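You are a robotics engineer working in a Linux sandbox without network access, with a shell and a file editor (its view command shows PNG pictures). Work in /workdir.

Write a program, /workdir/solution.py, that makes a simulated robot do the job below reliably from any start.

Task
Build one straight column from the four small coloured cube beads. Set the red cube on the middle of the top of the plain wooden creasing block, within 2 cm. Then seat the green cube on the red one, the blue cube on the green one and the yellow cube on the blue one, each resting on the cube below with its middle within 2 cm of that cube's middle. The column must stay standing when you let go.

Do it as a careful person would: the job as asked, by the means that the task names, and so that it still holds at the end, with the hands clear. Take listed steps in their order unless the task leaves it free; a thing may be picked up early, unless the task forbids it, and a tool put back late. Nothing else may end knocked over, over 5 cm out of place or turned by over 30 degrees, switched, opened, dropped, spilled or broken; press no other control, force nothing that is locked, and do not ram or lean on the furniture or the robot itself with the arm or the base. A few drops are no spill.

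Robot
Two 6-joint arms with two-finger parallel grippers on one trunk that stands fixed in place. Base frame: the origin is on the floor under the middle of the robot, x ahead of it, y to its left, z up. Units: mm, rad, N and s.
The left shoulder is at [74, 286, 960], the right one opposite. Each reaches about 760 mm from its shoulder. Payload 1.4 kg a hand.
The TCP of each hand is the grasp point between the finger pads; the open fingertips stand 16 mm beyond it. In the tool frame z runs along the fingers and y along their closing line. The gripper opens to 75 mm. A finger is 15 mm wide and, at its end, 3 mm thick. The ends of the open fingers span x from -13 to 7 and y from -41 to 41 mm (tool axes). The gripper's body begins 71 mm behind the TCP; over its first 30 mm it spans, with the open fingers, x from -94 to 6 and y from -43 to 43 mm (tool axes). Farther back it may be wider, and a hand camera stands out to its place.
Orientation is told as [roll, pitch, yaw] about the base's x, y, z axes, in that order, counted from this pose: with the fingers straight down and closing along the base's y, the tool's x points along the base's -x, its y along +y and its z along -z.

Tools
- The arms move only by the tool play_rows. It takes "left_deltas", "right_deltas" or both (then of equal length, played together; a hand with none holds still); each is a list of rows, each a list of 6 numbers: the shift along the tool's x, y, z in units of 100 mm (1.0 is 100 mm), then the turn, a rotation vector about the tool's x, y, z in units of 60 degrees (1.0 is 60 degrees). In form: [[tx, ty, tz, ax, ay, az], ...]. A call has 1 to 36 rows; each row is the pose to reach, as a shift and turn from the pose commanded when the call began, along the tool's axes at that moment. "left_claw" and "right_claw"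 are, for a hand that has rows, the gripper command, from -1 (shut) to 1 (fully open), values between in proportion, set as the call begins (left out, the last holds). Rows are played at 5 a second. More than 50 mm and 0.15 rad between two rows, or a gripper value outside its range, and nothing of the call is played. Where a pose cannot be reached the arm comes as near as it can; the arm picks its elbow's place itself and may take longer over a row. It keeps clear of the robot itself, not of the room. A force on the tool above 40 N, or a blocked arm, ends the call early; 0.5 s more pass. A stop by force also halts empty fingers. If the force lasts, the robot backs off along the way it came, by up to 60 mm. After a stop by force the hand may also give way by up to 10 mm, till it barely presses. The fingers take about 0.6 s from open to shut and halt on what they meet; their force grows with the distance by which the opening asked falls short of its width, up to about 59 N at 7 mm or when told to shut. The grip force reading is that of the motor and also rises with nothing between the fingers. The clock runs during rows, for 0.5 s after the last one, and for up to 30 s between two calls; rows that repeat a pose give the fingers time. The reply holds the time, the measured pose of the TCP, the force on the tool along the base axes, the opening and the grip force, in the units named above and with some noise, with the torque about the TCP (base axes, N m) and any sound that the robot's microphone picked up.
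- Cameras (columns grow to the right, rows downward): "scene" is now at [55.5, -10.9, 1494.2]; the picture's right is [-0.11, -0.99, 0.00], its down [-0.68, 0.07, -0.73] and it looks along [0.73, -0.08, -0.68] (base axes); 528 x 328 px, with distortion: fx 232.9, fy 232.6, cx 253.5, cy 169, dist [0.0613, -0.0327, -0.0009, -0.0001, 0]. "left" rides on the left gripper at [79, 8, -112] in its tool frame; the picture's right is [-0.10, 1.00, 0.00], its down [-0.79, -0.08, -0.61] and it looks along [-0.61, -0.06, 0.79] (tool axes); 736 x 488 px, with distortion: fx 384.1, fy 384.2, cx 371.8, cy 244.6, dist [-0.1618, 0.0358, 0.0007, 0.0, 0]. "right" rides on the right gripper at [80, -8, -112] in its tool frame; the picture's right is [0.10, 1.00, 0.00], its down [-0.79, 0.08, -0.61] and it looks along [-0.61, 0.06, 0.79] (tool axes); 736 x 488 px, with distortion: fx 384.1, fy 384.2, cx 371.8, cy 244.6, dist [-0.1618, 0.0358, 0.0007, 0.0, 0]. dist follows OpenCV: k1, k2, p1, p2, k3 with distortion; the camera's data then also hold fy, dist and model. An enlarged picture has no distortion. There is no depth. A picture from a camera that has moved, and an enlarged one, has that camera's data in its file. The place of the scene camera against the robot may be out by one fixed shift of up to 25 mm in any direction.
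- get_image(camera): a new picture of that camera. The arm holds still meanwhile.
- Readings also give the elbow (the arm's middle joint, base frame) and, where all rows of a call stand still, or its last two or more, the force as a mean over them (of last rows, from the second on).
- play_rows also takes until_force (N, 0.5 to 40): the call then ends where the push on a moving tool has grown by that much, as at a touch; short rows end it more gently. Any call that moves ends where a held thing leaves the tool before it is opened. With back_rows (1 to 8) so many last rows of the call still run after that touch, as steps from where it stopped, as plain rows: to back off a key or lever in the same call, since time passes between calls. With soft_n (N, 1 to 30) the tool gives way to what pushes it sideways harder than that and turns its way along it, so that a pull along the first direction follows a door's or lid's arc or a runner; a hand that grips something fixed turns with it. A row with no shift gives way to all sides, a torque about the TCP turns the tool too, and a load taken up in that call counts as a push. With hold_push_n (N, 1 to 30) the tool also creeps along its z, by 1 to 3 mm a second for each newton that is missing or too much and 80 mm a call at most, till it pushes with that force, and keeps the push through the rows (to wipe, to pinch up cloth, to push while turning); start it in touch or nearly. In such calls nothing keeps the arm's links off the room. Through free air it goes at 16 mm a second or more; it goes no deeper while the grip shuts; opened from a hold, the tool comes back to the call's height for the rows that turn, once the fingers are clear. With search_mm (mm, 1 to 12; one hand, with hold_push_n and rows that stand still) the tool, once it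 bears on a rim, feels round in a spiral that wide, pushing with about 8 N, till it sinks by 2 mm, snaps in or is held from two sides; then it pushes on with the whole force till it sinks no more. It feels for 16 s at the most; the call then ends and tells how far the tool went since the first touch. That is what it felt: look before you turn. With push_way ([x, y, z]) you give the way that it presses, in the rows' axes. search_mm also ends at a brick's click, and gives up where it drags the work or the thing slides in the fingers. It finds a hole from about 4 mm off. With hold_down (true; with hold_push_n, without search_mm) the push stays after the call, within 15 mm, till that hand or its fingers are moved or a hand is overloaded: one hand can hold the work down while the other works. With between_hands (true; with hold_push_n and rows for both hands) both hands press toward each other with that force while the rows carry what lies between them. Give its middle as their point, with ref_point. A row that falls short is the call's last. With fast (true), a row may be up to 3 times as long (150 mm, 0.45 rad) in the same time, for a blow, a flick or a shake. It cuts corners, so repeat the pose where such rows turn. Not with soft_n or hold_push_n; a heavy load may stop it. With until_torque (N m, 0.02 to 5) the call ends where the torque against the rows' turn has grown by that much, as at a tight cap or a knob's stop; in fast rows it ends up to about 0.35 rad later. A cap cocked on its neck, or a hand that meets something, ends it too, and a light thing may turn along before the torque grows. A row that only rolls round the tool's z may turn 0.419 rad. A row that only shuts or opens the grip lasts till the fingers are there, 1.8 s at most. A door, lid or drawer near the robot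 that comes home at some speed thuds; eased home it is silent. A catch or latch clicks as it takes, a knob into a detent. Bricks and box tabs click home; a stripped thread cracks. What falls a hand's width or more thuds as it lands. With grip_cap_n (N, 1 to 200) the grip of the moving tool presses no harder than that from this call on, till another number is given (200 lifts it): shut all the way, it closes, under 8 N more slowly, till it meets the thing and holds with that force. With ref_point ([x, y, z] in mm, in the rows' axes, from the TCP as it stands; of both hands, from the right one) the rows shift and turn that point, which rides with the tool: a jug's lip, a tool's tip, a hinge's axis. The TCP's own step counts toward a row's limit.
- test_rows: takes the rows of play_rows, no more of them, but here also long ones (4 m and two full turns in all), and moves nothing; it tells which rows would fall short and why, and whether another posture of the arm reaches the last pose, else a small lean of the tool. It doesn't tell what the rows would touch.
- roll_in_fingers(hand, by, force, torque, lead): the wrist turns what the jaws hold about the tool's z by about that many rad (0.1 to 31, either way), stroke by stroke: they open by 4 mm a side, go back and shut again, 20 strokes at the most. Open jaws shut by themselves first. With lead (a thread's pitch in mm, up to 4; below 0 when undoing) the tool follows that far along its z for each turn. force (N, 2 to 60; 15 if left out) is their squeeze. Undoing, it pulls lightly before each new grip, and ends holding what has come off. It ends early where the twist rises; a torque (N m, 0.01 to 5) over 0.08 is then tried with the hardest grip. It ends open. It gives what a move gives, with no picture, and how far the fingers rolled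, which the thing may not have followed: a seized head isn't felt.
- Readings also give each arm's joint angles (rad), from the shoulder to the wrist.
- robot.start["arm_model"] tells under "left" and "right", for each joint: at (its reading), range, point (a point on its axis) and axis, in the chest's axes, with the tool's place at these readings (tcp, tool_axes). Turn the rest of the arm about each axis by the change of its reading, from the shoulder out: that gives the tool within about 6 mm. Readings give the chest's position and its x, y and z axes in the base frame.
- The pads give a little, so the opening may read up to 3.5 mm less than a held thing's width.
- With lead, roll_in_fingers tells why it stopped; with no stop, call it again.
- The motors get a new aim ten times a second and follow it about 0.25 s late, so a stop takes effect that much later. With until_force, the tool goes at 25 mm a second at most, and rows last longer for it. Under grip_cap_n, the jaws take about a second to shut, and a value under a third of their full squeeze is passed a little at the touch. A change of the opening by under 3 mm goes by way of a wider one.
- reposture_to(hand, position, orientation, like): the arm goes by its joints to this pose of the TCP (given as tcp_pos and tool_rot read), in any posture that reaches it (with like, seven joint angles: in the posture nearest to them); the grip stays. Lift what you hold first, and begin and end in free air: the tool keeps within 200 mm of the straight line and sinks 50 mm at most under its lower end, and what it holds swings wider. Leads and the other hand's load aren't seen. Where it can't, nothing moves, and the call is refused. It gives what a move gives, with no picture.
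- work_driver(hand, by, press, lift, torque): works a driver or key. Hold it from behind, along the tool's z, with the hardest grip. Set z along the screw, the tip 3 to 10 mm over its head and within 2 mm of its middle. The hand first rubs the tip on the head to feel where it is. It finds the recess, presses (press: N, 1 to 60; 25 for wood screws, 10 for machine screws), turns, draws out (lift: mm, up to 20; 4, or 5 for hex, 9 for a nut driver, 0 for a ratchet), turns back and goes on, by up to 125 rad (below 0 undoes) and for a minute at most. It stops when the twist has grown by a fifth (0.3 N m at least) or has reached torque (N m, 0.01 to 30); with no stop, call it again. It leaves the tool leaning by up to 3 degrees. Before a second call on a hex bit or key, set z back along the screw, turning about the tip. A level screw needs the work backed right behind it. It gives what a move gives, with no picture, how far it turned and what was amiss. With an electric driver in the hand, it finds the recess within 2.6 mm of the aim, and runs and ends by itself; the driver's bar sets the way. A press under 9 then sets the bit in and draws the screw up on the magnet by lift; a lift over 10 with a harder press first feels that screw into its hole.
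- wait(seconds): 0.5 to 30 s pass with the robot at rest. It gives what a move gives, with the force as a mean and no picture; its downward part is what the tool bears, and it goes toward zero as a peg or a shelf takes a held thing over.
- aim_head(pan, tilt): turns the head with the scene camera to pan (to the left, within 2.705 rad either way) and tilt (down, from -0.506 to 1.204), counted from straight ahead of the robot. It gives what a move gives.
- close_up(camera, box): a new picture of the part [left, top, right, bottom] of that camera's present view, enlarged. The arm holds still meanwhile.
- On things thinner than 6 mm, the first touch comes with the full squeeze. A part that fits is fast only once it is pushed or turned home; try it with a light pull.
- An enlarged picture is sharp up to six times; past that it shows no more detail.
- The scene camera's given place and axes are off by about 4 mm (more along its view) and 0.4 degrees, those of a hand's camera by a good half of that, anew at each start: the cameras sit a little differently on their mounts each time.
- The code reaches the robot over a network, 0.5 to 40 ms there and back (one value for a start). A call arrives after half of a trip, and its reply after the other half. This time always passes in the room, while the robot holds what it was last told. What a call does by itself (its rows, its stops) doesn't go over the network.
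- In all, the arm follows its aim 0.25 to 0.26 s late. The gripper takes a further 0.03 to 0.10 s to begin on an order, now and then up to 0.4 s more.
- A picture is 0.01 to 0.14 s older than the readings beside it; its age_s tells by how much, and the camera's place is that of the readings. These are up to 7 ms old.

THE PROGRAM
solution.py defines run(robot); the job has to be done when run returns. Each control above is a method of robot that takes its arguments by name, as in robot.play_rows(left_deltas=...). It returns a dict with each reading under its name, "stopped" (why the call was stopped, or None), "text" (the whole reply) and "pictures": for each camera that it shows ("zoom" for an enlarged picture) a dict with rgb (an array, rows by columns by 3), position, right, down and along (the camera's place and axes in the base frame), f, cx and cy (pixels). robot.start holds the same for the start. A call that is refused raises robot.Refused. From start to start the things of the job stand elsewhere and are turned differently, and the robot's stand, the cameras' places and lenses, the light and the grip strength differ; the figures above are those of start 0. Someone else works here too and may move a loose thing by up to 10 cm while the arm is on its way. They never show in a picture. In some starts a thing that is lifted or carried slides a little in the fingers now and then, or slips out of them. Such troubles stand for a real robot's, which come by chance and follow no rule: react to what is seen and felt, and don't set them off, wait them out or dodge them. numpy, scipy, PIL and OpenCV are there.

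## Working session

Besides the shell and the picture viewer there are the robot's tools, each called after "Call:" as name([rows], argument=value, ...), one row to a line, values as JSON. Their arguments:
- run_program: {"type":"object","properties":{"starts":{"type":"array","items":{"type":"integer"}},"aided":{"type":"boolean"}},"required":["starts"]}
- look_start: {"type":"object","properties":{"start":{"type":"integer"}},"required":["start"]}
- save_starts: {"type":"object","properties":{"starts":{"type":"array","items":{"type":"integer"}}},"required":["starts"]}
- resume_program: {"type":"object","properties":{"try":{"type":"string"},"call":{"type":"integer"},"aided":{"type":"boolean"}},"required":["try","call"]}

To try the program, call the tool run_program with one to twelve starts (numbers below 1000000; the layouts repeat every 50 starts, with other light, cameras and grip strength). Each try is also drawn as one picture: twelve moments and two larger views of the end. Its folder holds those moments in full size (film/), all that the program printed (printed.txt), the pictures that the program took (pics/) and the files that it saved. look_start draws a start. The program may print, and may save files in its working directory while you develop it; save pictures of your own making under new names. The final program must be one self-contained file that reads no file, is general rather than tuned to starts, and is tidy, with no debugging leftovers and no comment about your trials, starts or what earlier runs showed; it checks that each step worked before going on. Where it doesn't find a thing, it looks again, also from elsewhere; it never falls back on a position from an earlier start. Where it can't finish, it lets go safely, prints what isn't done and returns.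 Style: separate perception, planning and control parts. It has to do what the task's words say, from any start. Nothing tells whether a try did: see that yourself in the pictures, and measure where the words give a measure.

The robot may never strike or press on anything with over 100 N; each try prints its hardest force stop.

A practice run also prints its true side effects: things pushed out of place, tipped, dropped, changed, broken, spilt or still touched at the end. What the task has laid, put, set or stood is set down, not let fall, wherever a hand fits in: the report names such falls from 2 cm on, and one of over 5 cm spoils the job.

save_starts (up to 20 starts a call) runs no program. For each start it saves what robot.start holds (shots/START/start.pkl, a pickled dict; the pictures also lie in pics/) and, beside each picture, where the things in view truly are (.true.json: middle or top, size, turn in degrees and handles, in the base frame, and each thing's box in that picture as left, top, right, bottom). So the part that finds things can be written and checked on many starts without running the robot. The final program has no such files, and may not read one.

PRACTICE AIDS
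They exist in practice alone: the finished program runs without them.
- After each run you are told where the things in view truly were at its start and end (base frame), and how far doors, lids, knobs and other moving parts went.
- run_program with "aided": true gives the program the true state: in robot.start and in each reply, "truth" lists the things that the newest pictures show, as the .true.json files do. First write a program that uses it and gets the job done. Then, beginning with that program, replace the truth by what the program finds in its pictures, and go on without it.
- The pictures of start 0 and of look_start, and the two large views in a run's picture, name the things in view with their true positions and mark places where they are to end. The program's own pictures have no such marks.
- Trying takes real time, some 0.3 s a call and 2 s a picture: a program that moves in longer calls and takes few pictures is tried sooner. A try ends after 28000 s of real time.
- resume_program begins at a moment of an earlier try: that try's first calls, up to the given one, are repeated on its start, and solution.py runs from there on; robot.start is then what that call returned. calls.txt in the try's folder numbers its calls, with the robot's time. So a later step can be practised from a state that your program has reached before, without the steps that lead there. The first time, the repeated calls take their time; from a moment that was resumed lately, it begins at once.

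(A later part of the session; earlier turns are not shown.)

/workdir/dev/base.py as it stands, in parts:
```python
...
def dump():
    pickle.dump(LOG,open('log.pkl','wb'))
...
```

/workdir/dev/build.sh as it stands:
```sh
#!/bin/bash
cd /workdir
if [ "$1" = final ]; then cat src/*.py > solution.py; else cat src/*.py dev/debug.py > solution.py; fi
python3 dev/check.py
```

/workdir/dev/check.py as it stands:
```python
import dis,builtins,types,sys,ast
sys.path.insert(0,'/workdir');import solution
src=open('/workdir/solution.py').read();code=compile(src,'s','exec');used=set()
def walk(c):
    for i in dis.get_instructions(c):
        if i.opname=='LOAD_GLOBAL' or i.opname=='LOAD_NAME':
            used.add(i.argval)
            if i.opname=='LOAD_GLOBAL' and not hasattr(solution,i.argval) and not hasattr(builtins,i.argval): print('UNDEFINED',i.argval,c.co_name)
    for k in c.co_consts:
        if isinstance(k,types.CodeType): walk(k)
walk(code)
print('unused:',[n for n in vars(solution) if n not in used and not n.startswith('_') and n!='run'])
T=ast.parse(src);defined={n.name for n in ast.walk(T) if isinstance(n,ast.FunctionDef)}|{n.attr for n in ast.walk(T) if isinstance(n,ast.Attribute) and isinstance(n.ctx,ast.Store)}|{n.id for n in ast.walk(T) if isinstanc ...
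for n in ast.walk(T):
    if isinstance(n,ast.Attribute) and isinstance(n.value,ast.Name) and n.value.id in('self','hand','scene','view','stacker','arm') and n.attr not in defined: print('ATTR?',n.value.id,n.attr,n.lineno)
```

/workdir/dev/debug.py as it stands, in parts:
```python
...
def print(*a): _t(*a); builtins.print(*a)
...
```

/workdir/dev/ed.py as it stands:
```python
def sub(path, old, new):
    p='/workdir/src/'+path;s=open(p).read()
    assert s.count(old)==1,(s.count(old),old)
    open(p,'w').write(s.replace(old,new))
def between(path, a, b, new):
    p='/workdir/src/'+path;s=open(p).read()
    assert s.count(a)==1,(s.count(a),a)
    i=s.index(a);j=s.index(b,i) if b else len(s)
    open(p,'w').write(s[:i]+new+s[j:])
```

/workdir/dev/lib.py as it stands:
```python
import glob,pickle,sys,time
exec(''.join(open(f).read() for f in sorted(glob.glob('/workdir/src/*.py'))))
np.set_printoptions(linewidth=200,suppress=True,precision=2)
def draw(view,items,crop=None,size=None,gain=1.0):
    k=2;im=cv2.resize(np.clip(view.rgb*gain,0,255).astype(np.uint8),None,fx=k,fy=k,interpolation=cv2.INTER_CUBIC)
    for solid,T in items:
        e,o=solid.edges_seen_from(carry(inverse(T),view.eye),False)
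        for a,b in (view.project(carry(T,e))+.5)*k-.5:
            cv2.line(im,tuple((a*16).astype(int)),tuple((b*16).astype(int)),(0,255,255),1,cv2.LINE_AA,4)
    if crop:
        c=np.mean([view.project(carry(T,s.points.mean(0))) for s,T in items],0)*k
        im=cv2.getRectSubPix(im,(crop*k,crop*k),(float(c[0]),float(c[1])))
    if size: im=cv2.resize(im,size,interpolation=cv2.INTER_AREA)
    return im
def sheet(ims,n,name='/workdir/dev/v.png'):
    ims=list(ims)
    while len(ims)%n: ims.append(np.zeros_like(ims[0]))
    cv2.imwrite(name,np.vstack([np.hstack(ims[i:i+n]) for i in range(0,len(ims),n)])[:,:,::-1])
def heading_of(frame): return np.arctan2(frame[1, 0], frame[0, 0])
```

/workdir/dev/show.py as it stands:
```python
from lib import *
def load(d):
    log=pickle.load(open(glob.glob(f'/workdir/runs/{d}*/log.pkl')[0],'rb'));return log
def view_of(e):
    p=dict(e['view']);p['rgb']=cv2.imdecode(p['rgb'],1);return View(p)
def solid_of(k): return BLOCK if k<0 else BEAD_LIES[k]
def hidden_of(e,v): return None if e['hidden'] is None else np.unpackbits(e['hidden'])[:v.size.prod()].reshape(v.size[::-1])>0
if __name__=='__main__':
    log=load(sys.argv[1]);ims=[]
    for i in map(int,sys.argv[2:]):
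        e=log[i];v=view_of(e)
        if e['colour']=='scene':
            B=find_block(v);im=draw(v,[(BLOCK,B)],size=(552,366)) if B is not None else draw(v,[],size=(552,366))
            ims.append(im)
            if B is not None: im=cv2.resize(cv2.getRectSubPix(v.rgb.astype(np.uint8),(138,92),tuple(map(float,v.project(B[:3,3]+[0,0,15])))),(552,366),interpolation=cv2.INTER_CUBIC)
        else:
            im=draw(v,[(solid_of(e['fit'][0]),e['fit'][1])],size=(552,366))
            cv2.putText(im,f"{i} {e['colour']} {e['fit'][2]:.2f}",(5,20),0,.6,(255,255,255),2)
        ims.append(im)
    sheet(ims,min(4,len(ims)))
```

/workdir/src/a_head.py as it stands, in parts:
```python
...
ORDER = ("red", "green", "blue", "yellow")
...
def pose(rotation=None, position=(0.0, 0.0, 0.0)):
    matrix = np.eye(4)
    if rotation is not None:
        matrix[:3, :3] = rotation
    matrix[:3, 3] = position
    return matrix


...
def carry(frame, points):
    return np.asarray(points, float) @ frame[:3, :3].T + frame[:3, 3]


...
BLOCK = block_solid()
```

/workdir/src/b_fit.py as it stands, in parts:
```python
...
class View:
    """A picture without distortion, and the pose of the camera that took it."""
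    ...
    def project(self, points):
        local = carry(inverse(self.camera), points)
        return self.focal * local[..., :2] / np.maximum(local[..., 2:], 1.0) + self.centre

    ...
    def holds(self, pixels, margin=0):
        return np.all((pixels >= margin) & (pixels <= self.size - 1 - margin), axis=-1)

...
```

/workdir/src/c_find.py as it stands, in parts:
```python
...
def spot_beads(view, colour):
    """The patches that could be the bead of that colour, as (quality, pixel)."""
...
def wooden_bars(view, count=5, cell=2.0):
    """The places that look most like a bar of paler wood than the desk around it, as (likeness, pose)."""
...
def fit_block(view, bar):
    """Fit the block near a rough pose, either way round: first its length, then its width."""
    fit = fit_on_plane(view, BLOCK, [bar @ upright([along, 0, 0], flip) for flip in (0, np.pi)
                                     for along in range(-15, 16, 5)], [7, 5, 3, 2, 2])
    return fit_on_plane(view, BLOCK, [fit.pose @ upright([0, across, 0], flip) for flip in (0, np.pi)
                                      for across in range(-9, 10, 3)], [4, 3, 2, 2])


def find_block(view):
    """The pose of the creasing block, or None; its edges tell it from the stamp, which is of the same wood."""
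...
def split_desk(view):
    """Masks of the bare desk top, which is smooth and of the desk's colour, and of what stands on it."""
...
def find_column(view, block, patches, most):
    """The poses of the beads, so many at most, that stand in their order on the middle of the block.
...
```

View /workdir/dev/v.png

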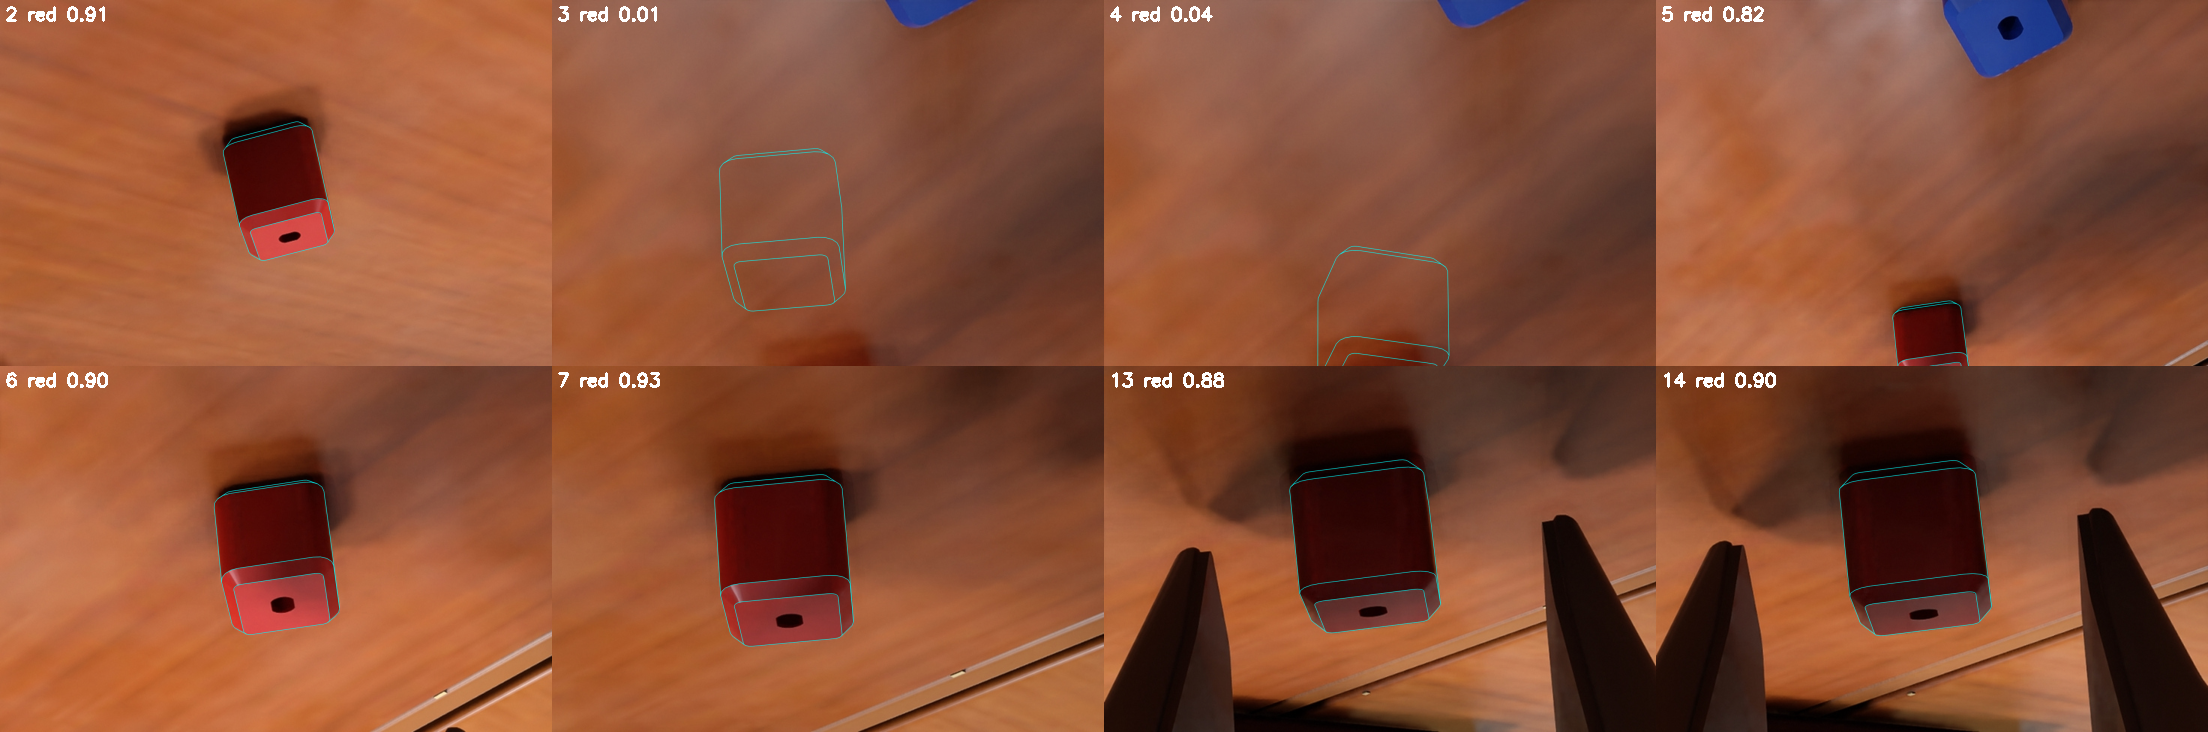

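```bash
cd /workdir; grep -B3 STOPPED runs/0[123]*/trace.txt | grep -E "STOPPED|take|error" | cut -c1-170 | tail -30; echo; grep -c "^take$" runs/0[123]*/trace.txt | awk -F: '{s+=$2} END {print s" takes"}'; ls runs/033_start84/pics | tail -32 | tr '\n' ' '
```

```text
runs/014_start0/trace.txt:STOPPED call 249 stopped in row 3 (right hand): the force on the tool passed its limit at 40 N (the readings are from after the stop); the comma
runs/014_start0/trace.txt:STOPPED call 250 stopped in row 3 (right hand): the force on the tool passed its limit at 40 N (the readings are from after the stop); the comma
runs/014_start0/trace.txt:STOPPED call 251 stopped in row 3 (right hand): the force on the tool passed its limit at 40 N (the readings are from after the stop); the comma
runs/014_start0/trace.txt:STOPPED call 252 stopped in row 4 (right hand): the force on the tool passed its limit at 40 N (the readings are from after the stop); the comma
runs/014_start0/trace.txt:STOPPED call 253 stopped in row 3 (right hand): the force on the tool passed its limit at 40 N (the readings are from after the stop); the comma
runs/014_start0/trace.txt:STOPPED call 254 stopped in row 3 (right hand): the force on the tool passed its limit at 40 N (the readings are from after the stop); the comma
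runs/014_start0/trace.txt:STOPPED call 255 stopped in row 3 (right hand): the force on the tool passed its limit at 40 N (the readings are from after the stop); the comma
runs/014_start33/trace.txt-  > error [ 0.1  1.7 -0.4] rot [0.7 0.1 0.3]
runs/014_start33/trace.txt:STOPPED call 82 stopped in row 1 (right hand): the held thing left the tool; the commanded pose is now the measured one
runs/020_start80/trace.txt:STOPPED call 278 stopped in row 11 (left hand): the force on the tool passed its limit at 40 N (the readings are from after the stop); the comm
runs/020_start80/trace.txt:STOPPED call 297 stopped in row 12 (left hand): the force on the tool passed its limit at 40 N (the readings are from after the stop); the comm
runs/020_start80/trace.txt:STOPPED call 315 stopped in row 13 (left hand): the force on the tool passed its limit at 40 N (the readings are from after the stop); the comm
runs/020_start80/trace.txt:STOPPED call 333 stopped in row 13 (left hand): the force on the tool passed its limit at 40 N (the readings are from after the stop); the comm
runs/020_start80/trace.txt-  > error [ 3.7  9.7 48.9] rot [-0.6 -0.6  0.4]
runs/020_start80/trace.txt:STOPPED call 353 stopped in row 8 (left hand): the force on the tool passed its limit at 40 N (the readings are from after the stop); the comma
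runs/020_start80/trace.txt:STOPPED call 394 stopped in row 9 (left hand): the force on the tool passed its limit at 40 N (the readings are from after the stop); the comma
runs/020_start80/trace.txt:STOPPED call 412 stopped in row 10 (left hand): the force on the tool passed its limit at 40 N (the readings are from after the stop); the comm
runs/026_start64/trace.txt:STOPPED call 120 stopped in row 5 (right hand): the held thing left the tool; the commanded pose is now the measured one
runs/026_start83/trace.txt-  > error [-0.4 -0.9  1.1] rot [-1.9 -0.9 -1.3]
runs/026_start83/trace.txt-take
runs/026_start83/trace.txt:STOPPED call 97 stopped in row 3 (right hand): the held thing left the tool; the commanded pose is now the measured one
runs/027_start64/trace.txt-  > error [-0.5 -1.5 -1.2] rot [-0.4  0.4 -0. ]
runs/027_start64/trace.txt:STOPPED call 95 stopped in row 1 (right hand): the held thing left the tool; the commanded pose is now the measured one
runs/027_start64/trace.txt:STOPPED call 386 stopped in row 6 (right hand): the held thing left the tool; the commanded pose is now the measured one
runs/027_start64/trace.txt:STOPPED call 431 stopped in row 4 (right hand): the held thing left the tool; the commanded pose is now the measured one
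runs/029_start64/trace.txt:STOPPED call 88 stopped in row 4 (right hand): the held thing left the tool; the commanded pose is now the measured one
runs/030_start122/trace.txt:STOPPED call 163 stopped in row 11 (right hand): the held thing left the tool; the commanded pose is now the measured one
runs/033_start85/trace.txt-  > error [ 0.2 -0.6  0.5] rot [ 2.7  0.5 -0. ]
runs/033_start85/trace.txt-take
runs/033_start85/trace.txt:STOPPED call 39 stopped in row 1 (left hand): the force on the tool passed its limit at 40 N (the readings are from after the stop); the comman

242 takes
236_right.json 236_right.png 240_left.json 240_left.png 243_right.json 243_right.png 246_scene.json 246_scene.png 247_zoom.json 247_zoom.png 248_zoom.json 248_zoom.png 249_zoom.json 249_zoom.png 250_zoom.json 250_zoom.png 251_left.json 251_left.png 252_right.json 252_right.png 254_left.json 254_left.png 257_right.json 257_right.png 261_left.json 261_left.png 264_right.json 264_right.png 268_left.json 268_left.png 271_right.json 271_right.png 
```

```bash
cd /workdir/dev; cat > /tmp/e.py <<'EOF'
import sys; sys.path.insert(0,'/workdir/dev')
from ed import *
between('c_find.py','def find_block(view):','def split_desk(view):','''def find_block(view):
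    """The pose of the creasing block, or None. Its edges tell it from the stamp of the same wood."""
    best, best_merit = None, 0.55
    for likeness, bar in wooden_bars(view):
        fit = fit_block(view, bar)
        merit = fit.support ** 2 * likeness
        if merit > best_merit and view.holds(view.project(carry(fit.pose, BLOCK.points))).all():
            best, best_merit = fit.pose, merit
    return best


''')
EOF
python3 /tmp/e.py; cat > t36.py <<'EOF'
from lib import *
import json,os
ims=[]
fs=[f for f in sorted(glob.glob('/workdir/runs/033_start84/pics/*_left.json')+glob.glob('/workdir/runs/033_start84/pics/*_right.json'))][-8:]
for f in fs:
    p=json.load(open(f));p['rgb']=cv2.imread(f[:-4]+'png')[:,:,::-1].copy();v=View(p)
    C=[(fit_block(v,b),l) for l,b in wooden_bars(v)];B=find_block(v)
    print(os.path.basename(f),None if B is None else B[:2,3],[(round(c.support,2),round(float(l),2),c.pose[:2,3].round().tolist()) for c,l in sorted(C,key=lambda t:-t[0].support**2*t[1])[:2]])
    ims.append(draw(v,[(BLOCK,B)] if B is not None else [],size=(460,305)))
sheet(ims,4)
EOF
rm -f v.png; python3 t36.py
```

```text
251_left.json None [(0.61, 1.4, [537.0, 28.0]), (0.62, 1.05, [558.0, 99.0])]
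252_right.json [528.93  52.2 ] [(0.87, 1.03, [529.0, 52.0]), (0.65, 1.07, [547.0, 225.0])]
254_left.json None [(0.6, 1.21, [530.0, 94.0]), (0.6, 1.07, [751.0, -145.0])]
257_right.json [525.32  41.85] [(0.82, 1.48, [525.0, 42.0]), (0.68, 1.25, [517.0, 183.0])]
261_left.json [545.67  20.86] [(0.68, 1.42, [546.0, 21.0]), (0.52, 1.2, [549.0, 100.0])]
264_right.json None [(0.5, 0.9, [319.0, -146.0]), (0.43, 1.15, [560.0, 29.0])]
268_left.json None [(0.6, 1.01, [539.0, 74.0]), (0.53, 0.92, [716.0, -132.0])]
271_right.json None [(0.67, 0.94, [507.0, 147.0]), (0.62, 0.85, [509.0, 121.0])]
```

View /workdir/dev/v.png

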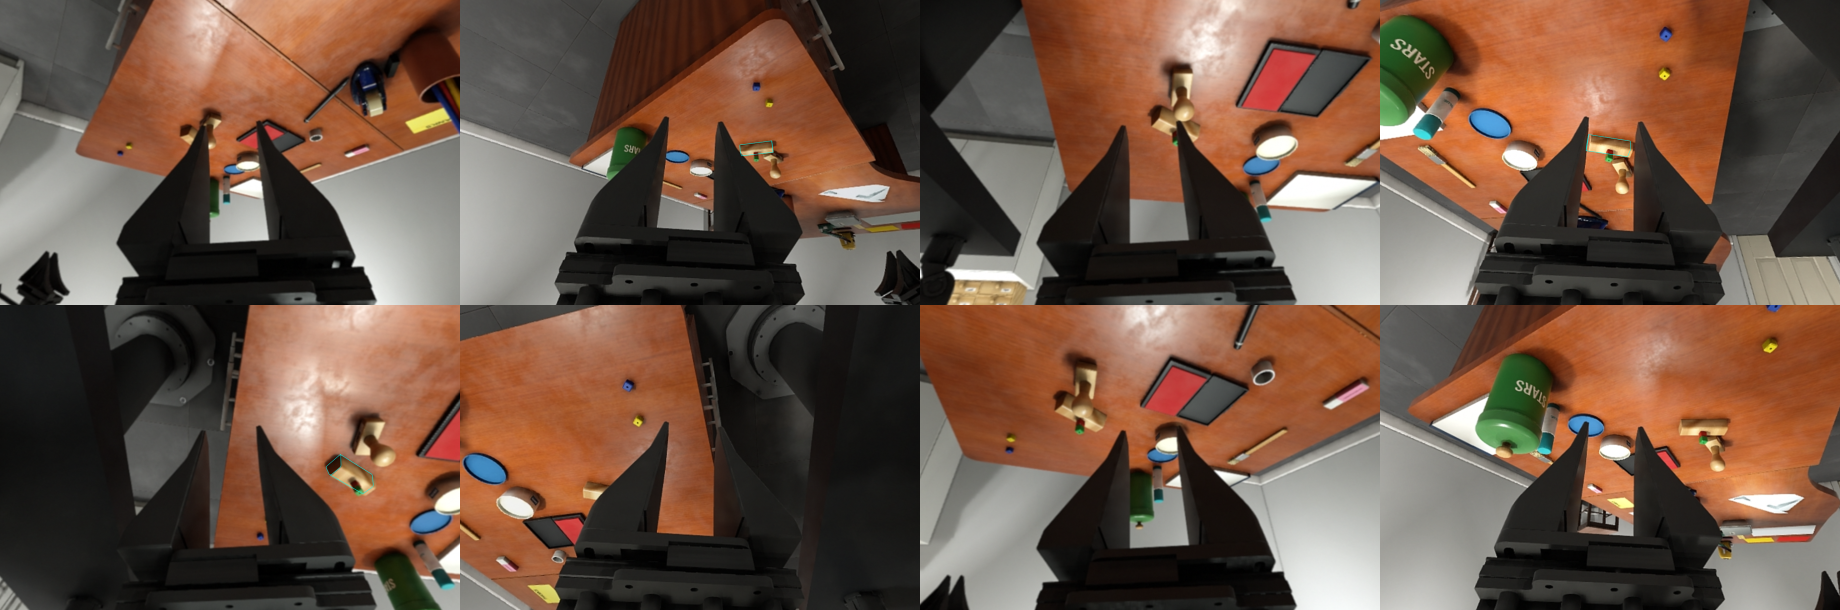

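```bash
cd /workdir; dev/build.sh; cd dev; cat > t37.py <<'EOF'
from show import *
from multiprocessing import Pool
R=pickle.load(open('/tmp/scenes.pkl','rb'))
def truth(i):
    n,j,b,_,C=R[i]
    if n=='033_start84': C=[r for r in R if r[0]==n][0][4]
    return max(C,key=lambda c:c[0]*c[1])[2]
def job(i):
    v=view_of({'view':R[i][3]});T=truth(i);B=find_block(v)
    if B is None: return i,99,0,0,[]
    P={c:spot_beads(v,c) for c in ORDER};most=R[i][2] if R[i][2] is not None else 4
    col=find_column(v,B,P,most);q=[max([x[0] for x in P[c]],default=0) for c in ORDER]
    return i,np.linalg.norm((B-T)[:3,3]),len(find_column(v,T,P,most)),len(col),q,(np.linalg.norm((col[-1]-B)[:2,3]) if col else 0)
if __name__=='__main__':
    with Pool(2) as p: O=p.map(job,range(len(R)))
    pickle.dump(O,open('/tmp/o37.pkl','wb'))
    print(np.percentile([o[1] for o in O],[50,90,99,100]))
    for o in O:
        if o[1]>9 or o[2]!=o[3]: print(R[o[0]][:3],o[1:4])
    print('top off',np.percentile([o[5] for o in O if o[3]],[50,90,99,100]))
    tq=[(o[4][o[3]-1],R[o[0]][:3]) for o in O if o[3]];print('top quality',[(round(float(q),2),r) for q,r in sorted(tq)[:8]])
    nq=[(o[4][o[3]],R[o[0]][:3]) for o in O if o[3]<4 and o[4]];print('next quality',[(round(float(q),2),r) for q,r in sorted(nq)[:10]])
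    uq=[(max(o[4][:o[3]-1]),R[o[0]][:3]) for o in O if o[3]>1];print('under quality',[(round(float(q),2),r) for q,r in sorted(uq)[-10:]])
EOF
nohup python3 t37.py > /tmp/t37.out 2>&1 &
```

```text
unused: ['time']
```

Call:
run_program(starts=[84,57,75,89,101,105,109,115,120,123])

```text
start 84: the program ran to its end; ended at 336 s after 267 calls; force stops 0; side effects: none; picture: runs/034_start84/film.png
truly, at the start (base frame, mm): bead middle [393.0, 150.0, 746.0], turned -130.0 degrees; creasing block middle [530.0, 33.0, 752.0], turned 155.0 degrees; bead middle [532.0, -127.0, 746.0], turned 139.0 degrees; bead middle [409.0, -169.0, 746.0], turned -44.0 degrees; bead middle [414.0, -111.0, 746.0], turned 133.0 degrees; rubber stamp middle [520.0, 110.0, 777.0], turned -82.0 degrees; ink pad middle [654.0, 140.0, 746.0], turned -90.0 degrees; black pen middle [668.0, 304.0, 745.0], turned -158.0 degrees; pen cap middle [646.0, 359.0, 745.0], turned -158.0 degrees; ink pad lid middle [729.0, 140.0, 743.0], turned to 178.0 degrees (shut 0.0, open 178.0); paste tub middle [720.0, 20.0, 755.0], turned -90.0 degrees; tape roll middle [679.0, 390.0, 783.0], turned -20.0 degrees; top desk pedestal drawer middle [478.0, 50.0, 522.0], slid to 0.0 (shut 0.0, open 325.0); tape dispenser middle [682.0, 388.0, 768.0], turned -20.0 degrees; used-up tape core middle [755.0, 230.0, 749.0], turned -90.0 degrees; eraser middle [663.0, 437.0, 749.0], turned -34.0 degrees
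truly, at the end (base frame, mm): bead middle [530.0, 30.0, 770.0], turned -123.0 degrees; creasing block middle [530.0, 33.0, 752.0], turned 155.0 degrees; bead middle [529.0, 30.0, 782.0], turned 140.0 degrees; bead middle [530.0, 29.0, 794.0], turned -41.0 degrees; bead middle [414.0, -111.0, 746.0], turned 133.0 degrees; folded note middle [421.0, 630.0, 744.0]; colored pencil middle [679.0, 473.0, 827.0], turned -91.0 degrees; colored pencil middle [679.0, 481.0, 826.0], turned -90.0 degrees; pencil middle [679.0, 489.0, 827.0], turned -89.0 degrees; pencil pot middle [661.0, 481.0, 788.0], turned -90.0 degrees; pen cap middle [646.0, 359.0, 745.0], turned -158.0 degrees; tape spool middle [683.0, 389.0, 784.0], turned -20.0 degrees; tape roll middle [679.0, 390.0, 783.0], turned -20.0 degrees; eraser middle [663.0, 437.0, 749.0], turned -34.0 degrees; rubber stamp middle [520.0, 110.0, 777.0], turned -82.0 degrees; tape dispenser middle [682.0, 388.0, 768.0], turned -20.0 degrees
truly, parts that move: ink pad lid turns from 0 (shut) to 178 (open) degrees: 178 at the start, 178 to 178 on the way, 178 at the end; top desk pedestal drawer slides from 0 (shut) to 325 (open) mm: 0 at the start, 0 to 0 on the way, 0 at the end
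Setback: the red bead is not to be seen.
Setback: the red bead is not to be seen.
Setback: the red bead is not to be seen.
Not done: the column lacks red, green, blue, yellow

start 57: the program ran to its end; ended at 303 s after 273 calls; force stops 0; side effects: none; picture: runs/034_start57/film.png
truly, at the start (base frame, mm): bead middle [431.0, -6.0, 746.0], turned -139.0 degrees; creasing block middle [422.0, -162.0, 752.0], turned -108.0 degrees; bead middle [545.0, -107.0, 746.0], turned -116.0 degrees; bead middle [527.0, -231.0, 746.0], turned 40.0 degrees; bead middle [646.0, -15.0, 746.0], turned -121.0 degrees; rubber stamp middle [570.0, 50.0, 777.0], turned -82.0 degrees
truly, at the end (base frame, mm): bead middle [427.0, -164.0, 770.0], turned 170.0 degrees; creasing block middle [422.0, -162.0, 752.0], turned -108.0 degrees; bead middle [426.0, -165.0, 782.0], turned 177.0 degrees; bead middle [426.0, -165.0, 794.0], turned 4.0 degrees; bead middle [426.0, -165.0, 806.0], turned -175.0 degrees; folded note middle [471.0, 630.0, 744.0]; colored pencil middle [729.0, 473.0, 827.0], turned -91.0 degrees; colored pencil middle [729.0, 481.0, 826.0], turned -90.0 degrees; pencil middle [729.0, 489.0, 827.0], turned -89.0 degrees; pencil pot middle [711.0, 481.0, 788.0], turned -90.0 degrees; pen cap middle [696.0, 359.0, 745.0], turned -158.0 degrees
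truly, parts that move: top desk pedestal drawer slides from 0 (shut) to 325 (open) mm: 0 at the start, 0 to 0 on the way, 0 at the end; ink pad lid turns from 0 (shut) to 178 (open) degrees: 178 at the start, 178 to 178 on the way, 178 at the end; middle desk pedestal drawer slides from 0 (shut) to 325 (open) mm: 0 at the start, 0 to 0 on the way, 0 at the end
The column of four beads stands on the block.

start 75: the program ran to its end; ended at 259 s after 250 calls; force stops 0; side effects: none; picture: runs/034_start75/film.png
truly, at the start (base frame, mm): bead middle [345.0, -162.0, 746.0], turned 6.0 degrees; creasing block middle [424.0, -228.0, 752.0], turned 72.0 degrees; bead middle [474.0, -219.0, 746.0], turned 140.0 degrees; bead middle [354.0, -223.0, 746.0], turned -137.0 degrees; bead middle [593.0, -231.0, 746.0], turned 33.0 degrees; rubber stamp middle [470.0, -71.0, 777.0], turned -82.0 degrees; ink pad middle [604.0, 40.0, 746.0], turned -90.0 degrees; sticker tin lid middle [695.0, -322.0, 868.0], turned -80.0 degrees; black pen middle [618.0, 204.0, 745.0], turned -158.0 degrees; top desk pedestal drawer middle [428.0, -50.0, 522.0], slid to 0.0 (shut 0.0, open 325.0); paste tub middle [670.0, -80.0, 755.0], turned -90.0 degrees; pen cap middle [596.0, 259.0, 745.0], turned -158.0 degrees
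truly, at the end (base frame, mm): bead middle [420.0, -226.0, 770.0], turned -9.0 degrees; creasing block middle [424.0, -228.0, 752.0], turned 72.0 degrees; bead middle [419.0, -226.0, 782.0], turned 88.0 degrees; bead middle [420.0, -226.0, 794.0], turned 178.0 degrees; bead middle [419.0, -227.0, 806.0], turned -2.0 degrees; folded note middle [371.0, 530.0, 744.0]; pencil middle [629.0, 389.0, 827.0], turned -89.0 degrees; colored pencil middle [629.0, 373.0, 827.0], turned -91.0 degrees; colored pencil middle [629.0, 381.0, 826.0], turned -90.0 degrees; pencil pot middle [611.0, 381.0, 788.0], turned -90.0 degrees; eraser middle [613.0, 337.0, 749.0], turned -34.0 degrees; tape spool middle [633.0, 289.0, 784.0], turned -20.0 degrees; tape roll middle [629.0, 290.0, 783.0], turned -20.0 degrees; sticker tin lid middle [695.0, -322.0, 868.0], turned -80.0 degrees; pen cap middle [596.0, 259.0, 745.0], turned -158.0 degrees; tape dispenser middle [632.0, 288.0, 768.0], turned -20.0 degrees
truly, parts that move: top desk pedestal drawer slides from 0 (shut) to 325 (open) mm: 0 at the start, 0 to 0 on the way, 0 at the end; ink pad lid turns from 0 (shut) to 178 (open) degrees: 178 at the start, 178 to 178 on the way, 178 at the end
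The column of four beads stands on the block.

start 89: the program ran to its end; ended at 320 s after 310 calls; force stops 0; side effects: none; picture: runs/034_start89/film.png
truly, at the start (base frame, mm): bead middle [404.0, -46.0, 746.0], turned -59.0 degrees; creasing block middle [325.0, 42.0, 752.0], turned -61.0 degrees; bead middle [418.0, -85.0, 746.0], turned 170.0 degrees; bead middle [396.0, -177.0, 746.0], turned 93.0 degrees; bead middle [554.0, -159.0, 746.0], turned 122.0 degrees; rubber stamp middle [418.0, 70.0, 777.0], turned -82.0 degrees; sticker tin lid middle [695.0, -322.0, 868.0], turned -80.0 degrees; glue stick cap middle [715.0, -240.0, 822.0], turned -80.0 degrees; sticker tin middle [695.0, -322.0, 800.0], turned -80.0 degrees; paste tub middle [670.0, -80.0, 755.0], turned -90.0 degrees; ink pad middle [604.0, 40.0, 746.0], turned -90.0 degrees; paste tub lid middle [692.0, -165.0, 743.0], turned -90.0 degrees; glue stick middle [715.0, -240.0, 785.0], turned -80.0 degrees; black pen middle [618.0, 204.0, 745.0], turned -158.0 degrees; top desk pedestal drawer middle [428.0, -50.0, 522.0], slid to 0.0 (shut 0.0, open 325.0)
truly, at the end (base frame, mm): bead middle [329.0, 45.0, 770.0], turned -69.0 degrees; creasing block middle [325.0, 42.0, 752.0], turned -61.0 degrees; bead middle [330.0, 45.0, 782.0], turned -159.0 degrees; bead middle [330.0, 45.0, 794.0], turned 111.0 degrees; bead middle [330.0, 46.0, 806.0], turned 118.0 degrees; folded note middle [371.0, 530.0, 744.0]; pencil middle [629.0, 389.0, 827.0], turned -89.0 degrees; colored pencil middle [629.0, 373.0, 827.0], turned -91.0 degrees; colored pencil middle [629.0, 381.0, 826.0], turned -90.0 degrees; pencil pot middle [611.0, 381.0, 788.0], turned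 -90.0 degrees; eraser middle [613.0, 337.0, 749.0], turned -34.0 degrees; sticker tin lid middle [695.0, -322.0, 868.0], turned -80.0 degrees; tape spool middle [633.0, 289.0, 784.0], turned -20.0 degrees; tape roll middle [629.0, 290.0, 783.0], turned -20.0 degrees; pen cap middle [596.0, 259.0, 745.0], turned -158.0 degrees; tape dispenser middle [632.0, 288.0, 768.0], turned -20.0 degrees
truly, parts that move: top desk pedestal drawer slides from 0 (shut) to 325 (open) mm: 0 at the start, 0 to 0 on the way, 0 at the end; ink pad lid turns from 0 (shut) to 178 (open) degrees: 178 at the start, 178 to 178 on the way, 178 at the end
The column of four beads stands on the block.

start 101: the program ran to its end; ended at 305 s after 294 calls; force stops 0; side effects: none; picture: runs/034_start101/film.png
truly, at the start (base frame, mm): bead middle [373.0, 174.0, 746.0], turned -145.0 degrees; creasing block middle [459.0, 53.0, 752.0], turned 172.0 degrees; bead middle [442.0, -10.0, 746.0], turned -33.0 degrees; bead middle [373.0, -105.0, 746.0], turned -104.0 degrees; bead middle [515.0, 96.0, 746.0], turned 23.0 degrees; rubber stamp middle [470.0, 157.0, 777.0], turned -82.0 degrees; ink pad middle [604.0, 90.0, 746.0], turned -90.0 degrees; pen cap middle [596.0, 309.0, 745.0], turned -158.0 degrees; black pen middle [618.0, 254.0, 745.0], turned -158.0 degrees; sticker tin lid middle [695.0, -272.0, 868.0], turned -80.0 degrees; tape spool middle [633.0, 339.0, 784.0], turned -20.0 degrees; tape roll middle [629.0, 340.0, 783.0], turned -20.0 degrees; paste tub middle [670.0, -30.0, 755.0], turned -90.0 degrees; glue stick cap middle [715.0, -190.0, 822.0], turned -80.0 degrees; tape dispenser middle [632.0, 338.0, 768.0], turned -20.0 degrees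; paste tub lid middle [692.0, -115.0, 743.0], turned -90.0 degrees
truly, at the end (base frame, mm): bead middle [459.0, 50.0, 770.0], turned -105.0 degrees; creasing block middle [459.0, 53.0, 752.0], turned 172.0 degrees; bead middle [459.0, 49.0, 782.0], turned -22.0 degrees; bead middle [459.0, 49.0, 794.0], turned -112.0 degrees; bead middle [458.0, 50.0, 806.0], turned -22.0 degrees; folded note middle [371.0, 580.0, 744.0]; colored pencil middle [629.0, 423.0, 827.0], turned -91.0 degrees; colored pencil middle [629.0, 431.0, 826.0], turned -90.0 degrees; pencil middle [629.0, 439.0, 827.0], turned -89.0 degrees; pencil pot middle [611.0, 431.0, 788.0], turned -90.0 degrees; rubber stamp middle [470.0, 157.0, 777.0], turned -82.0 degrees; tape spool middle [633.0, 339.0, 784.0], turned -20.0 degrees; tape roll middle [629.0, 340.0, 783.0], turned -20.0 degrees; eraser middle [613.0, 387.0, 749.0], turned -34.0 degrees; pen cap middle [596.0, 309.0, 745.0], turned -158.0 degrees; tape dispenser middle [632.0, 338.0, 768.0], turned -20.0 degrees
truly, parts that move: ink pad lid turns from 0 (shut) to 178 (open) degrees: 178 at the start, 178 to 178 on the way, 178 at the end; top desk pedestal drawer slides from 0 (shut) to 325 (open) mm: 0 at the start, 0 to 0 on the way, 0 at the end; middle desk pedestal drawer slides from 0 (shut) to 325 (open) mm: 0 at the start, 0 to 0 on the way, 0 at the end
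The column of four beads stands on the block.

start 105: the program ran to its end; ended at 292 s after 277 calls; force stops 0; side effects: none; picture: runs/034_start105/film.png
truly, at the start (base frame, mm): bead middle [398.0, 48.0, 746.0], turned -162.0 degrees; creasing block middle [536.0, -160.0, 752.0], turned 124.0 degrees; bead middle [448.0, -88.0, 746.0], turned 140.0 degrees; bead middle [389.0, -211.0, 746.0], turned 95.0 degrees; bead middle [691.0, -292.0, 746.0], turned -66.0 degrees; rubber stamp middle [570.0, 0.0, 777.0], turned -82.0 degrees
truly, at the end (base frame, mm): bead middle [533.0, -162.0, 770.0], turned -146.0 degrees; creasing block middle [536.0, -160.0, 752.0], turned 124.0 degrees; bead middle [533.0, -162.0, 782.0], turned 124.0 degrees; bead middle [533.0, -162.0, 794.0], turned 124.0 degrees; bead middle [533.0, -162.0, 806.0], turned -55.0 degrees; folded note middle [471.0, 580.0, 744.0]; colored pencil middle [729.0, 423.0, 827.0], turned -91.0 degrees; colored pencil middle [729.0, 431.0, 826.0], turned -90.0 degrees; pencil middle [729.0, 439.0, 827.0], turned -89.0 degrees; pencil pot middle [711.0, 431.0, 788.0], turned -90.0 degrees
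truly, parts that move: top desk pedestal drawer slides from 0 (shut) to 325 (open) mm: 0 at the start, 0 to 0 on the way, 0 at the end; ink pad lid turns from 0 (shut) to 178 (open) degrees: 178 at the start, 178 to 178 on the way, 178 at the end; middle desk pedestal drawer slides from 0 (shut) to 325 (open) mm: 0 at the start, 0 to 0 on the way, 0 at the end
The column of four beads stands on the block.

start 109: the program ran to its end; ended at 293 s after 258 calls; force stops 0; side effects: none; picture: runs/034_start109/film.png
truly, at the start (base frame, mm): bead middle [470.0, 19.0, 746.0], turned -82.0 degrees; creasing block middle [502.0, -153.0, 752.0], turned -76.0 degrees; bead middle [474.0, 95.0, 746.0], turned -173.0 degrees; bead middle [322.0, -93.0, 746.0], turned -162.0 degrees; bead middle [640.0, -114.0, 746.0], turned -167.0 degrees; folded note middle [421.0, 580.0, 744.0]; rubber stamp middle [520.0, 70.0, 777.0], turned -82.0 degrees; pencil middle [679.0, 439.0, 827.0], turned -89.0 degrees; colored pencil middle [679.0, 423.0, 827.0], turned -91.0 degrees; colored pencil middle [679.0, 431.0, 826.0], turned -90.0 degrees; pencil pot middle [661.0, 431.0, 788.0], turned -90.0 degrees
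truly, at the end (base frame, mm): bead middle [507.0, -151.0, 770.0], turned -77.0 degrees; creasing block middle [502.0, -153.0, 752.0], turned -76.0 degrees; bead middle [507.0, -151.0, 782.0], turned -167.0 degrees; bead middle [507.0, -150.0, 794.0], turned -167.0 degrees; bead middle [507.0, -150.0, 806.0], turned -166.0 degrees; folded note middle [421.0, 580.0, 744.0]; colored pencil middle [679.0, 423.0, 827.0], turned -91.0 degrees; pencil middle [679.0, 439.0, 827.0], turned -89.0 degrees; colored pencil middle [679.0, 431.0, 826.0], turned -90.0 degrees; pencil pot middle [661.0, 431.0, 788.0], turned -90.0 degrees; eraser middle [663.0, 387.0, 749.0], turned -34.0 degrees; tape spool middle [683.0, 339.0, 784.0], turned -20.0 degrees; tape roll middle [679.0, 340.0, 783.0], turned -20.0 degrees; pen cap middle [646.0, 309.0, 745.0], turned -158.0 degrees; tape dispenser middle [682.0, 338.0, 768.0], turned -20.0 degrees; sticker tin lid middle [745.0, -272.0, 868.0], turned -80.0 degrees
truly, parts that move: ink pad lid turns from 0 (shut) to 178 (open) degrees: 178 at the start, 178 to 178 on the way, 178 at the end; top desk pedestal drawer slides from 0 (shut) to 325 (open) mm: 0 at the start, 0 to 0 on the way, 0 at the end
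The column of four beads stands on the block.

start 115: the program ran to its end; ended at 291 s after 268 calls; force stops 0; side effects: none; picture: runs/034_start115/film.png
truly, at the start (base frame, mm): bead middle [300.0, 143.0, 746.0], turned 3.0 degrees; creasing block middle [426.0, 31.0, 752.0], turned -135.0 degrees; bead middle [403.0, 173.0, 746.0], turned -50.0 degrees; bead middle [360.0, -165.0, 746.0], turned -24.0 degrees; bead middle [484.0, -40.0, 746.0], turned -78.0 degrees; rubber stamp middle [409.0, 120.0, 777.0], turned -82.0 degrees; ink pad middle [604.0, 90.0, 746.0], turned -90.0 degrees; black pen middle [618.0, 254.0, 745.0], turned -158.0 degrees; pen cap middle [596.0, 309.0, 745.0], turned -158.0 degrees; sticker tin lid middle [695.0, -272.0, 868.0], turned -80.0 degrees; tape spool middle [633.0, 339.0, 784.0], turned -20.0 degrees; tape roll middle [629.0, 340.0, 783.0], turned -20.0 degrees; paste tub middle [670.0, -30.0, 755.0], turned -90.0 degrees; glue stick cap middle [715.0, -190.0, 822.0], turned -80.0 degrees; ink pad lid middle [679.0, 90.0, 743.0], turned to 178.0 degrees (shut 0.0, open 178.0); tape dispenser middle [632.0, 338.0, 768.0], turned -20.0 degrees
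truly, at the end (base frame, mm): bead middle [429.0, 29.0, 770.0], turned -46.0 degrees; creasing block middle [426.0, 31.0, 752.0], turned -135.0 degrees; bead middle [429.0, 29.0, 782.0], turned 21.0 degrees; bead middle [429.0, 30.0, 794.0], turned -61.0 degrees; bead middle [430.0, 31.0, 806.0], turned -62.0 degrees; folded note middle [371.0, 580.0, 744.0]; colored pencil middle [629.0, 423.0, 827.0], turned -91.0 degrees; colored pencil middle [629.0, 431.0, 826.0], turned -90.0 degrees; pencil middle [629.0, 439.0, 827.0], turned -89.0 degrees; pencil pot middle [611.0, 431.0, 788.0], turned -90.0 degrees; tape spool middle [633.0, 339.0, 784.0], turned -20.0 degrees; tape roll middle [629.0, 340.0, 783.0], turned -20.0 degrees; eraser middle [613.0, 387.0, 749.0], turned -34.0 degrees; rubber stamp middle [409.0, 120.0, 777.0], turned -82.0 degrees; pen cap middle [596.0, 309.0, 745.0], turned -158.0 degrees; tape dispenser middle [632.0, 338.0, 768.0], turned -20.0 degrees
truly, parts that move: ink pad lid turns from 0 (shut) to 178 (open) degrees: 178 at the start, 178 to 178 on the way, 178 at the end; top desk pedestal drawer slides from 0 (shut) to 325 (open) mm: 0 at the start, 0 to 0 on the way, 0 at the end
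The column of four beads stands on the block.

start 120: the program ran to its end; ended at 277 s after 255 calls; force stops 0; side effects: none; picture: runs/034_start120/film.png
truly, at the start (base frame, mm): bead middle [366.0, 146.0, 746.0], turned 78.0 degrees; creasing block middle [376.0, 5.0, 752.0], turned 35.0 degrees; bead middle [491.0, 34.0, 746.0], turned 85.0 degrees; bead middle [457.0, -91.0, 746.0], turned 13.0 degrees; bead middle [390.0, -75.0, 746.0], turned -65.0 degrees; rubber stamp middle [470.0, 103.0, 777.0], turned -82.0 degrees; ink pad middle [604.0, 140.0, 746.0], turned -90.0 degrees; black pen middle [618.0, 304.0, 745.0], turned -158.0 degrees; pen cap middle [596.0, 359.0, 745.0], turned -158.0 degrees; tape spool middle [633.0, 389.0, 784.0], turned -20.0 degrees; tape roll middle [629.0, 390.0, 783.0], turned -20.0 degrees; ink pad lid middle [679.0, 140.0, 743.0], turned to 178.0 degrees (shut 0.0, open 178.0); sticker tin lid middle [695.0, -222.0, 868.0], turned -80.0 degrees; tape dispenser middle [632.0, 388.0, 768.0], turned -20.0 degrees; paste tub middle [670.0, 20.0, 755.0], turned -90.0 degrees; used-up tape core middle [705.0, 230.0, 749.0], turned -90.0 degrees
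truly, at the end (base frame, mm): bead middle [375.0, 8.0, 770.0], turned 35.0 degrees; creasing block middle [376.0, 5.0, 752.0], turned 35.0 degrees; bead middle [375.0, 7.0, 782.0], turned 50.0 degrees; bead middle [375.0, 7.0, 794.0], turned 50.0 degrees; bead middle [375.0, 7.0, 806.0], turned -40.0 degrees; colored pencil middle [629.0, 473.0, 827.0], turned -91.0 degrees; folded note middle [371.0, 630.0, 744.0]; colored pencil middle [629.0, 481.0, 826.0], turned -90.0 degrees; pencil middle [629.0, 489.0, 827.0], turned -89.0 degrees; pencil pot middle [611.0, 481.0, 788.0], turned -90.0 degrees; tape spool middle [633.0, 389.0, 784.0], turned -20.0 degrees; tape roll middle [629.0, 390.0, 783.0], turned -20.0 degrees; pen cap middle [596.0, 359.0, 745.0], turned -158.0 degrees; eraser middle [613.0, 437.0, 749.0], turned -34.0 degrees; tape dispenser middle [632.0, 388.0, 768.0], turned -20.0 degrees; black pen middle [618.0, 304.0, 745.0], turned -158.0 degrees
truly, parts that move: ink pad lid turns from 0 (shut) to 178 (open) degrees: 178 at the start, 178 to 178 on the way, 178 at the end; top desk pedestal drawer slides from 0 (shut) to 325 (open) mm: 0 at the start, 0 to 0 on the way, 0 at the end
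The column of four beads stands on the block.

start 123: the program ran to its end; ended at 315 s after 298 calls; force stops 0; side effects: none; picture: runs/034_start123/film.png
truly, at the start (base frame, mm): bead middle [401.0, 150.0, 746.0], turned -178.0 degrees; creasing block middle [420.0, -24.0, 752.0], turned -39.0 degrees; bead middle [616.0, 10.0, 746.0], turned 106.0 degrees; bead middle [409.0, 52.0, 746.0], turned -62.0 degrees; bead middle [538.0, -80.0, 746.0], turned 85.0 degrees; rubber stamp middle [520.0, 213.0, 777.0], turned -82.0 degrees
truly, at the end (base frame, mm): bead middle [424.0, -21.0, 770.0], turned 141.0 degrees; creasing block middle [420.0, -24.0, 752.0], turned -39.0 degrees; bead middle [423.0, -21.0, 782.0], turned 143.0 degrees; bead middle [426.0, -23.0, 794.0], turned -38.0 degrees; bead middle [426.0, -21.0, 806.0], turned 141.0 degrees; folded note middle [421.0, 580.0, 744.0]; rubber stamp middle [520.0, 213.0, 777.0], turned -82.0 degrees; colored pencil middle [679.0, 423.0, 827.0], turned -91.0 degrees; colored pencil middle [679.0, 431.0, 826.0], turned -90.0 degrees; pencil middle [679.0, 440.0, 827.0], turned -89.0 degrees; pencil pot middle [661.0, 431.0, 788.0], turned -90.0 degrees; eraser middle [663.0, 387.0, 749.0], turned -34.0 degrees; pen cap middle [646.0, 309.0, 745.0], turned -158.0 degrees; tape spool middle [683.0, 339.0, 784.0], turned -20.0 degrees; tape roll middle [679.0, 340.0, 783.0], turned -20.0 degrees; tape dispenser middle [682.0, 339.0, 768.0], turned -20.0 degrees
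truly, parts that move: ink pad lid turns from 0 (shut) to 178 (open) degrees: 178 at the start, 178 to 178 on the way, 178 at the end; top desk pedestal drawer slides from 0 (shut) to 325 (open) mm: 0 at the start, 0 to 0 on the way, 0 at the end
The column of four beads stands on the block.
```

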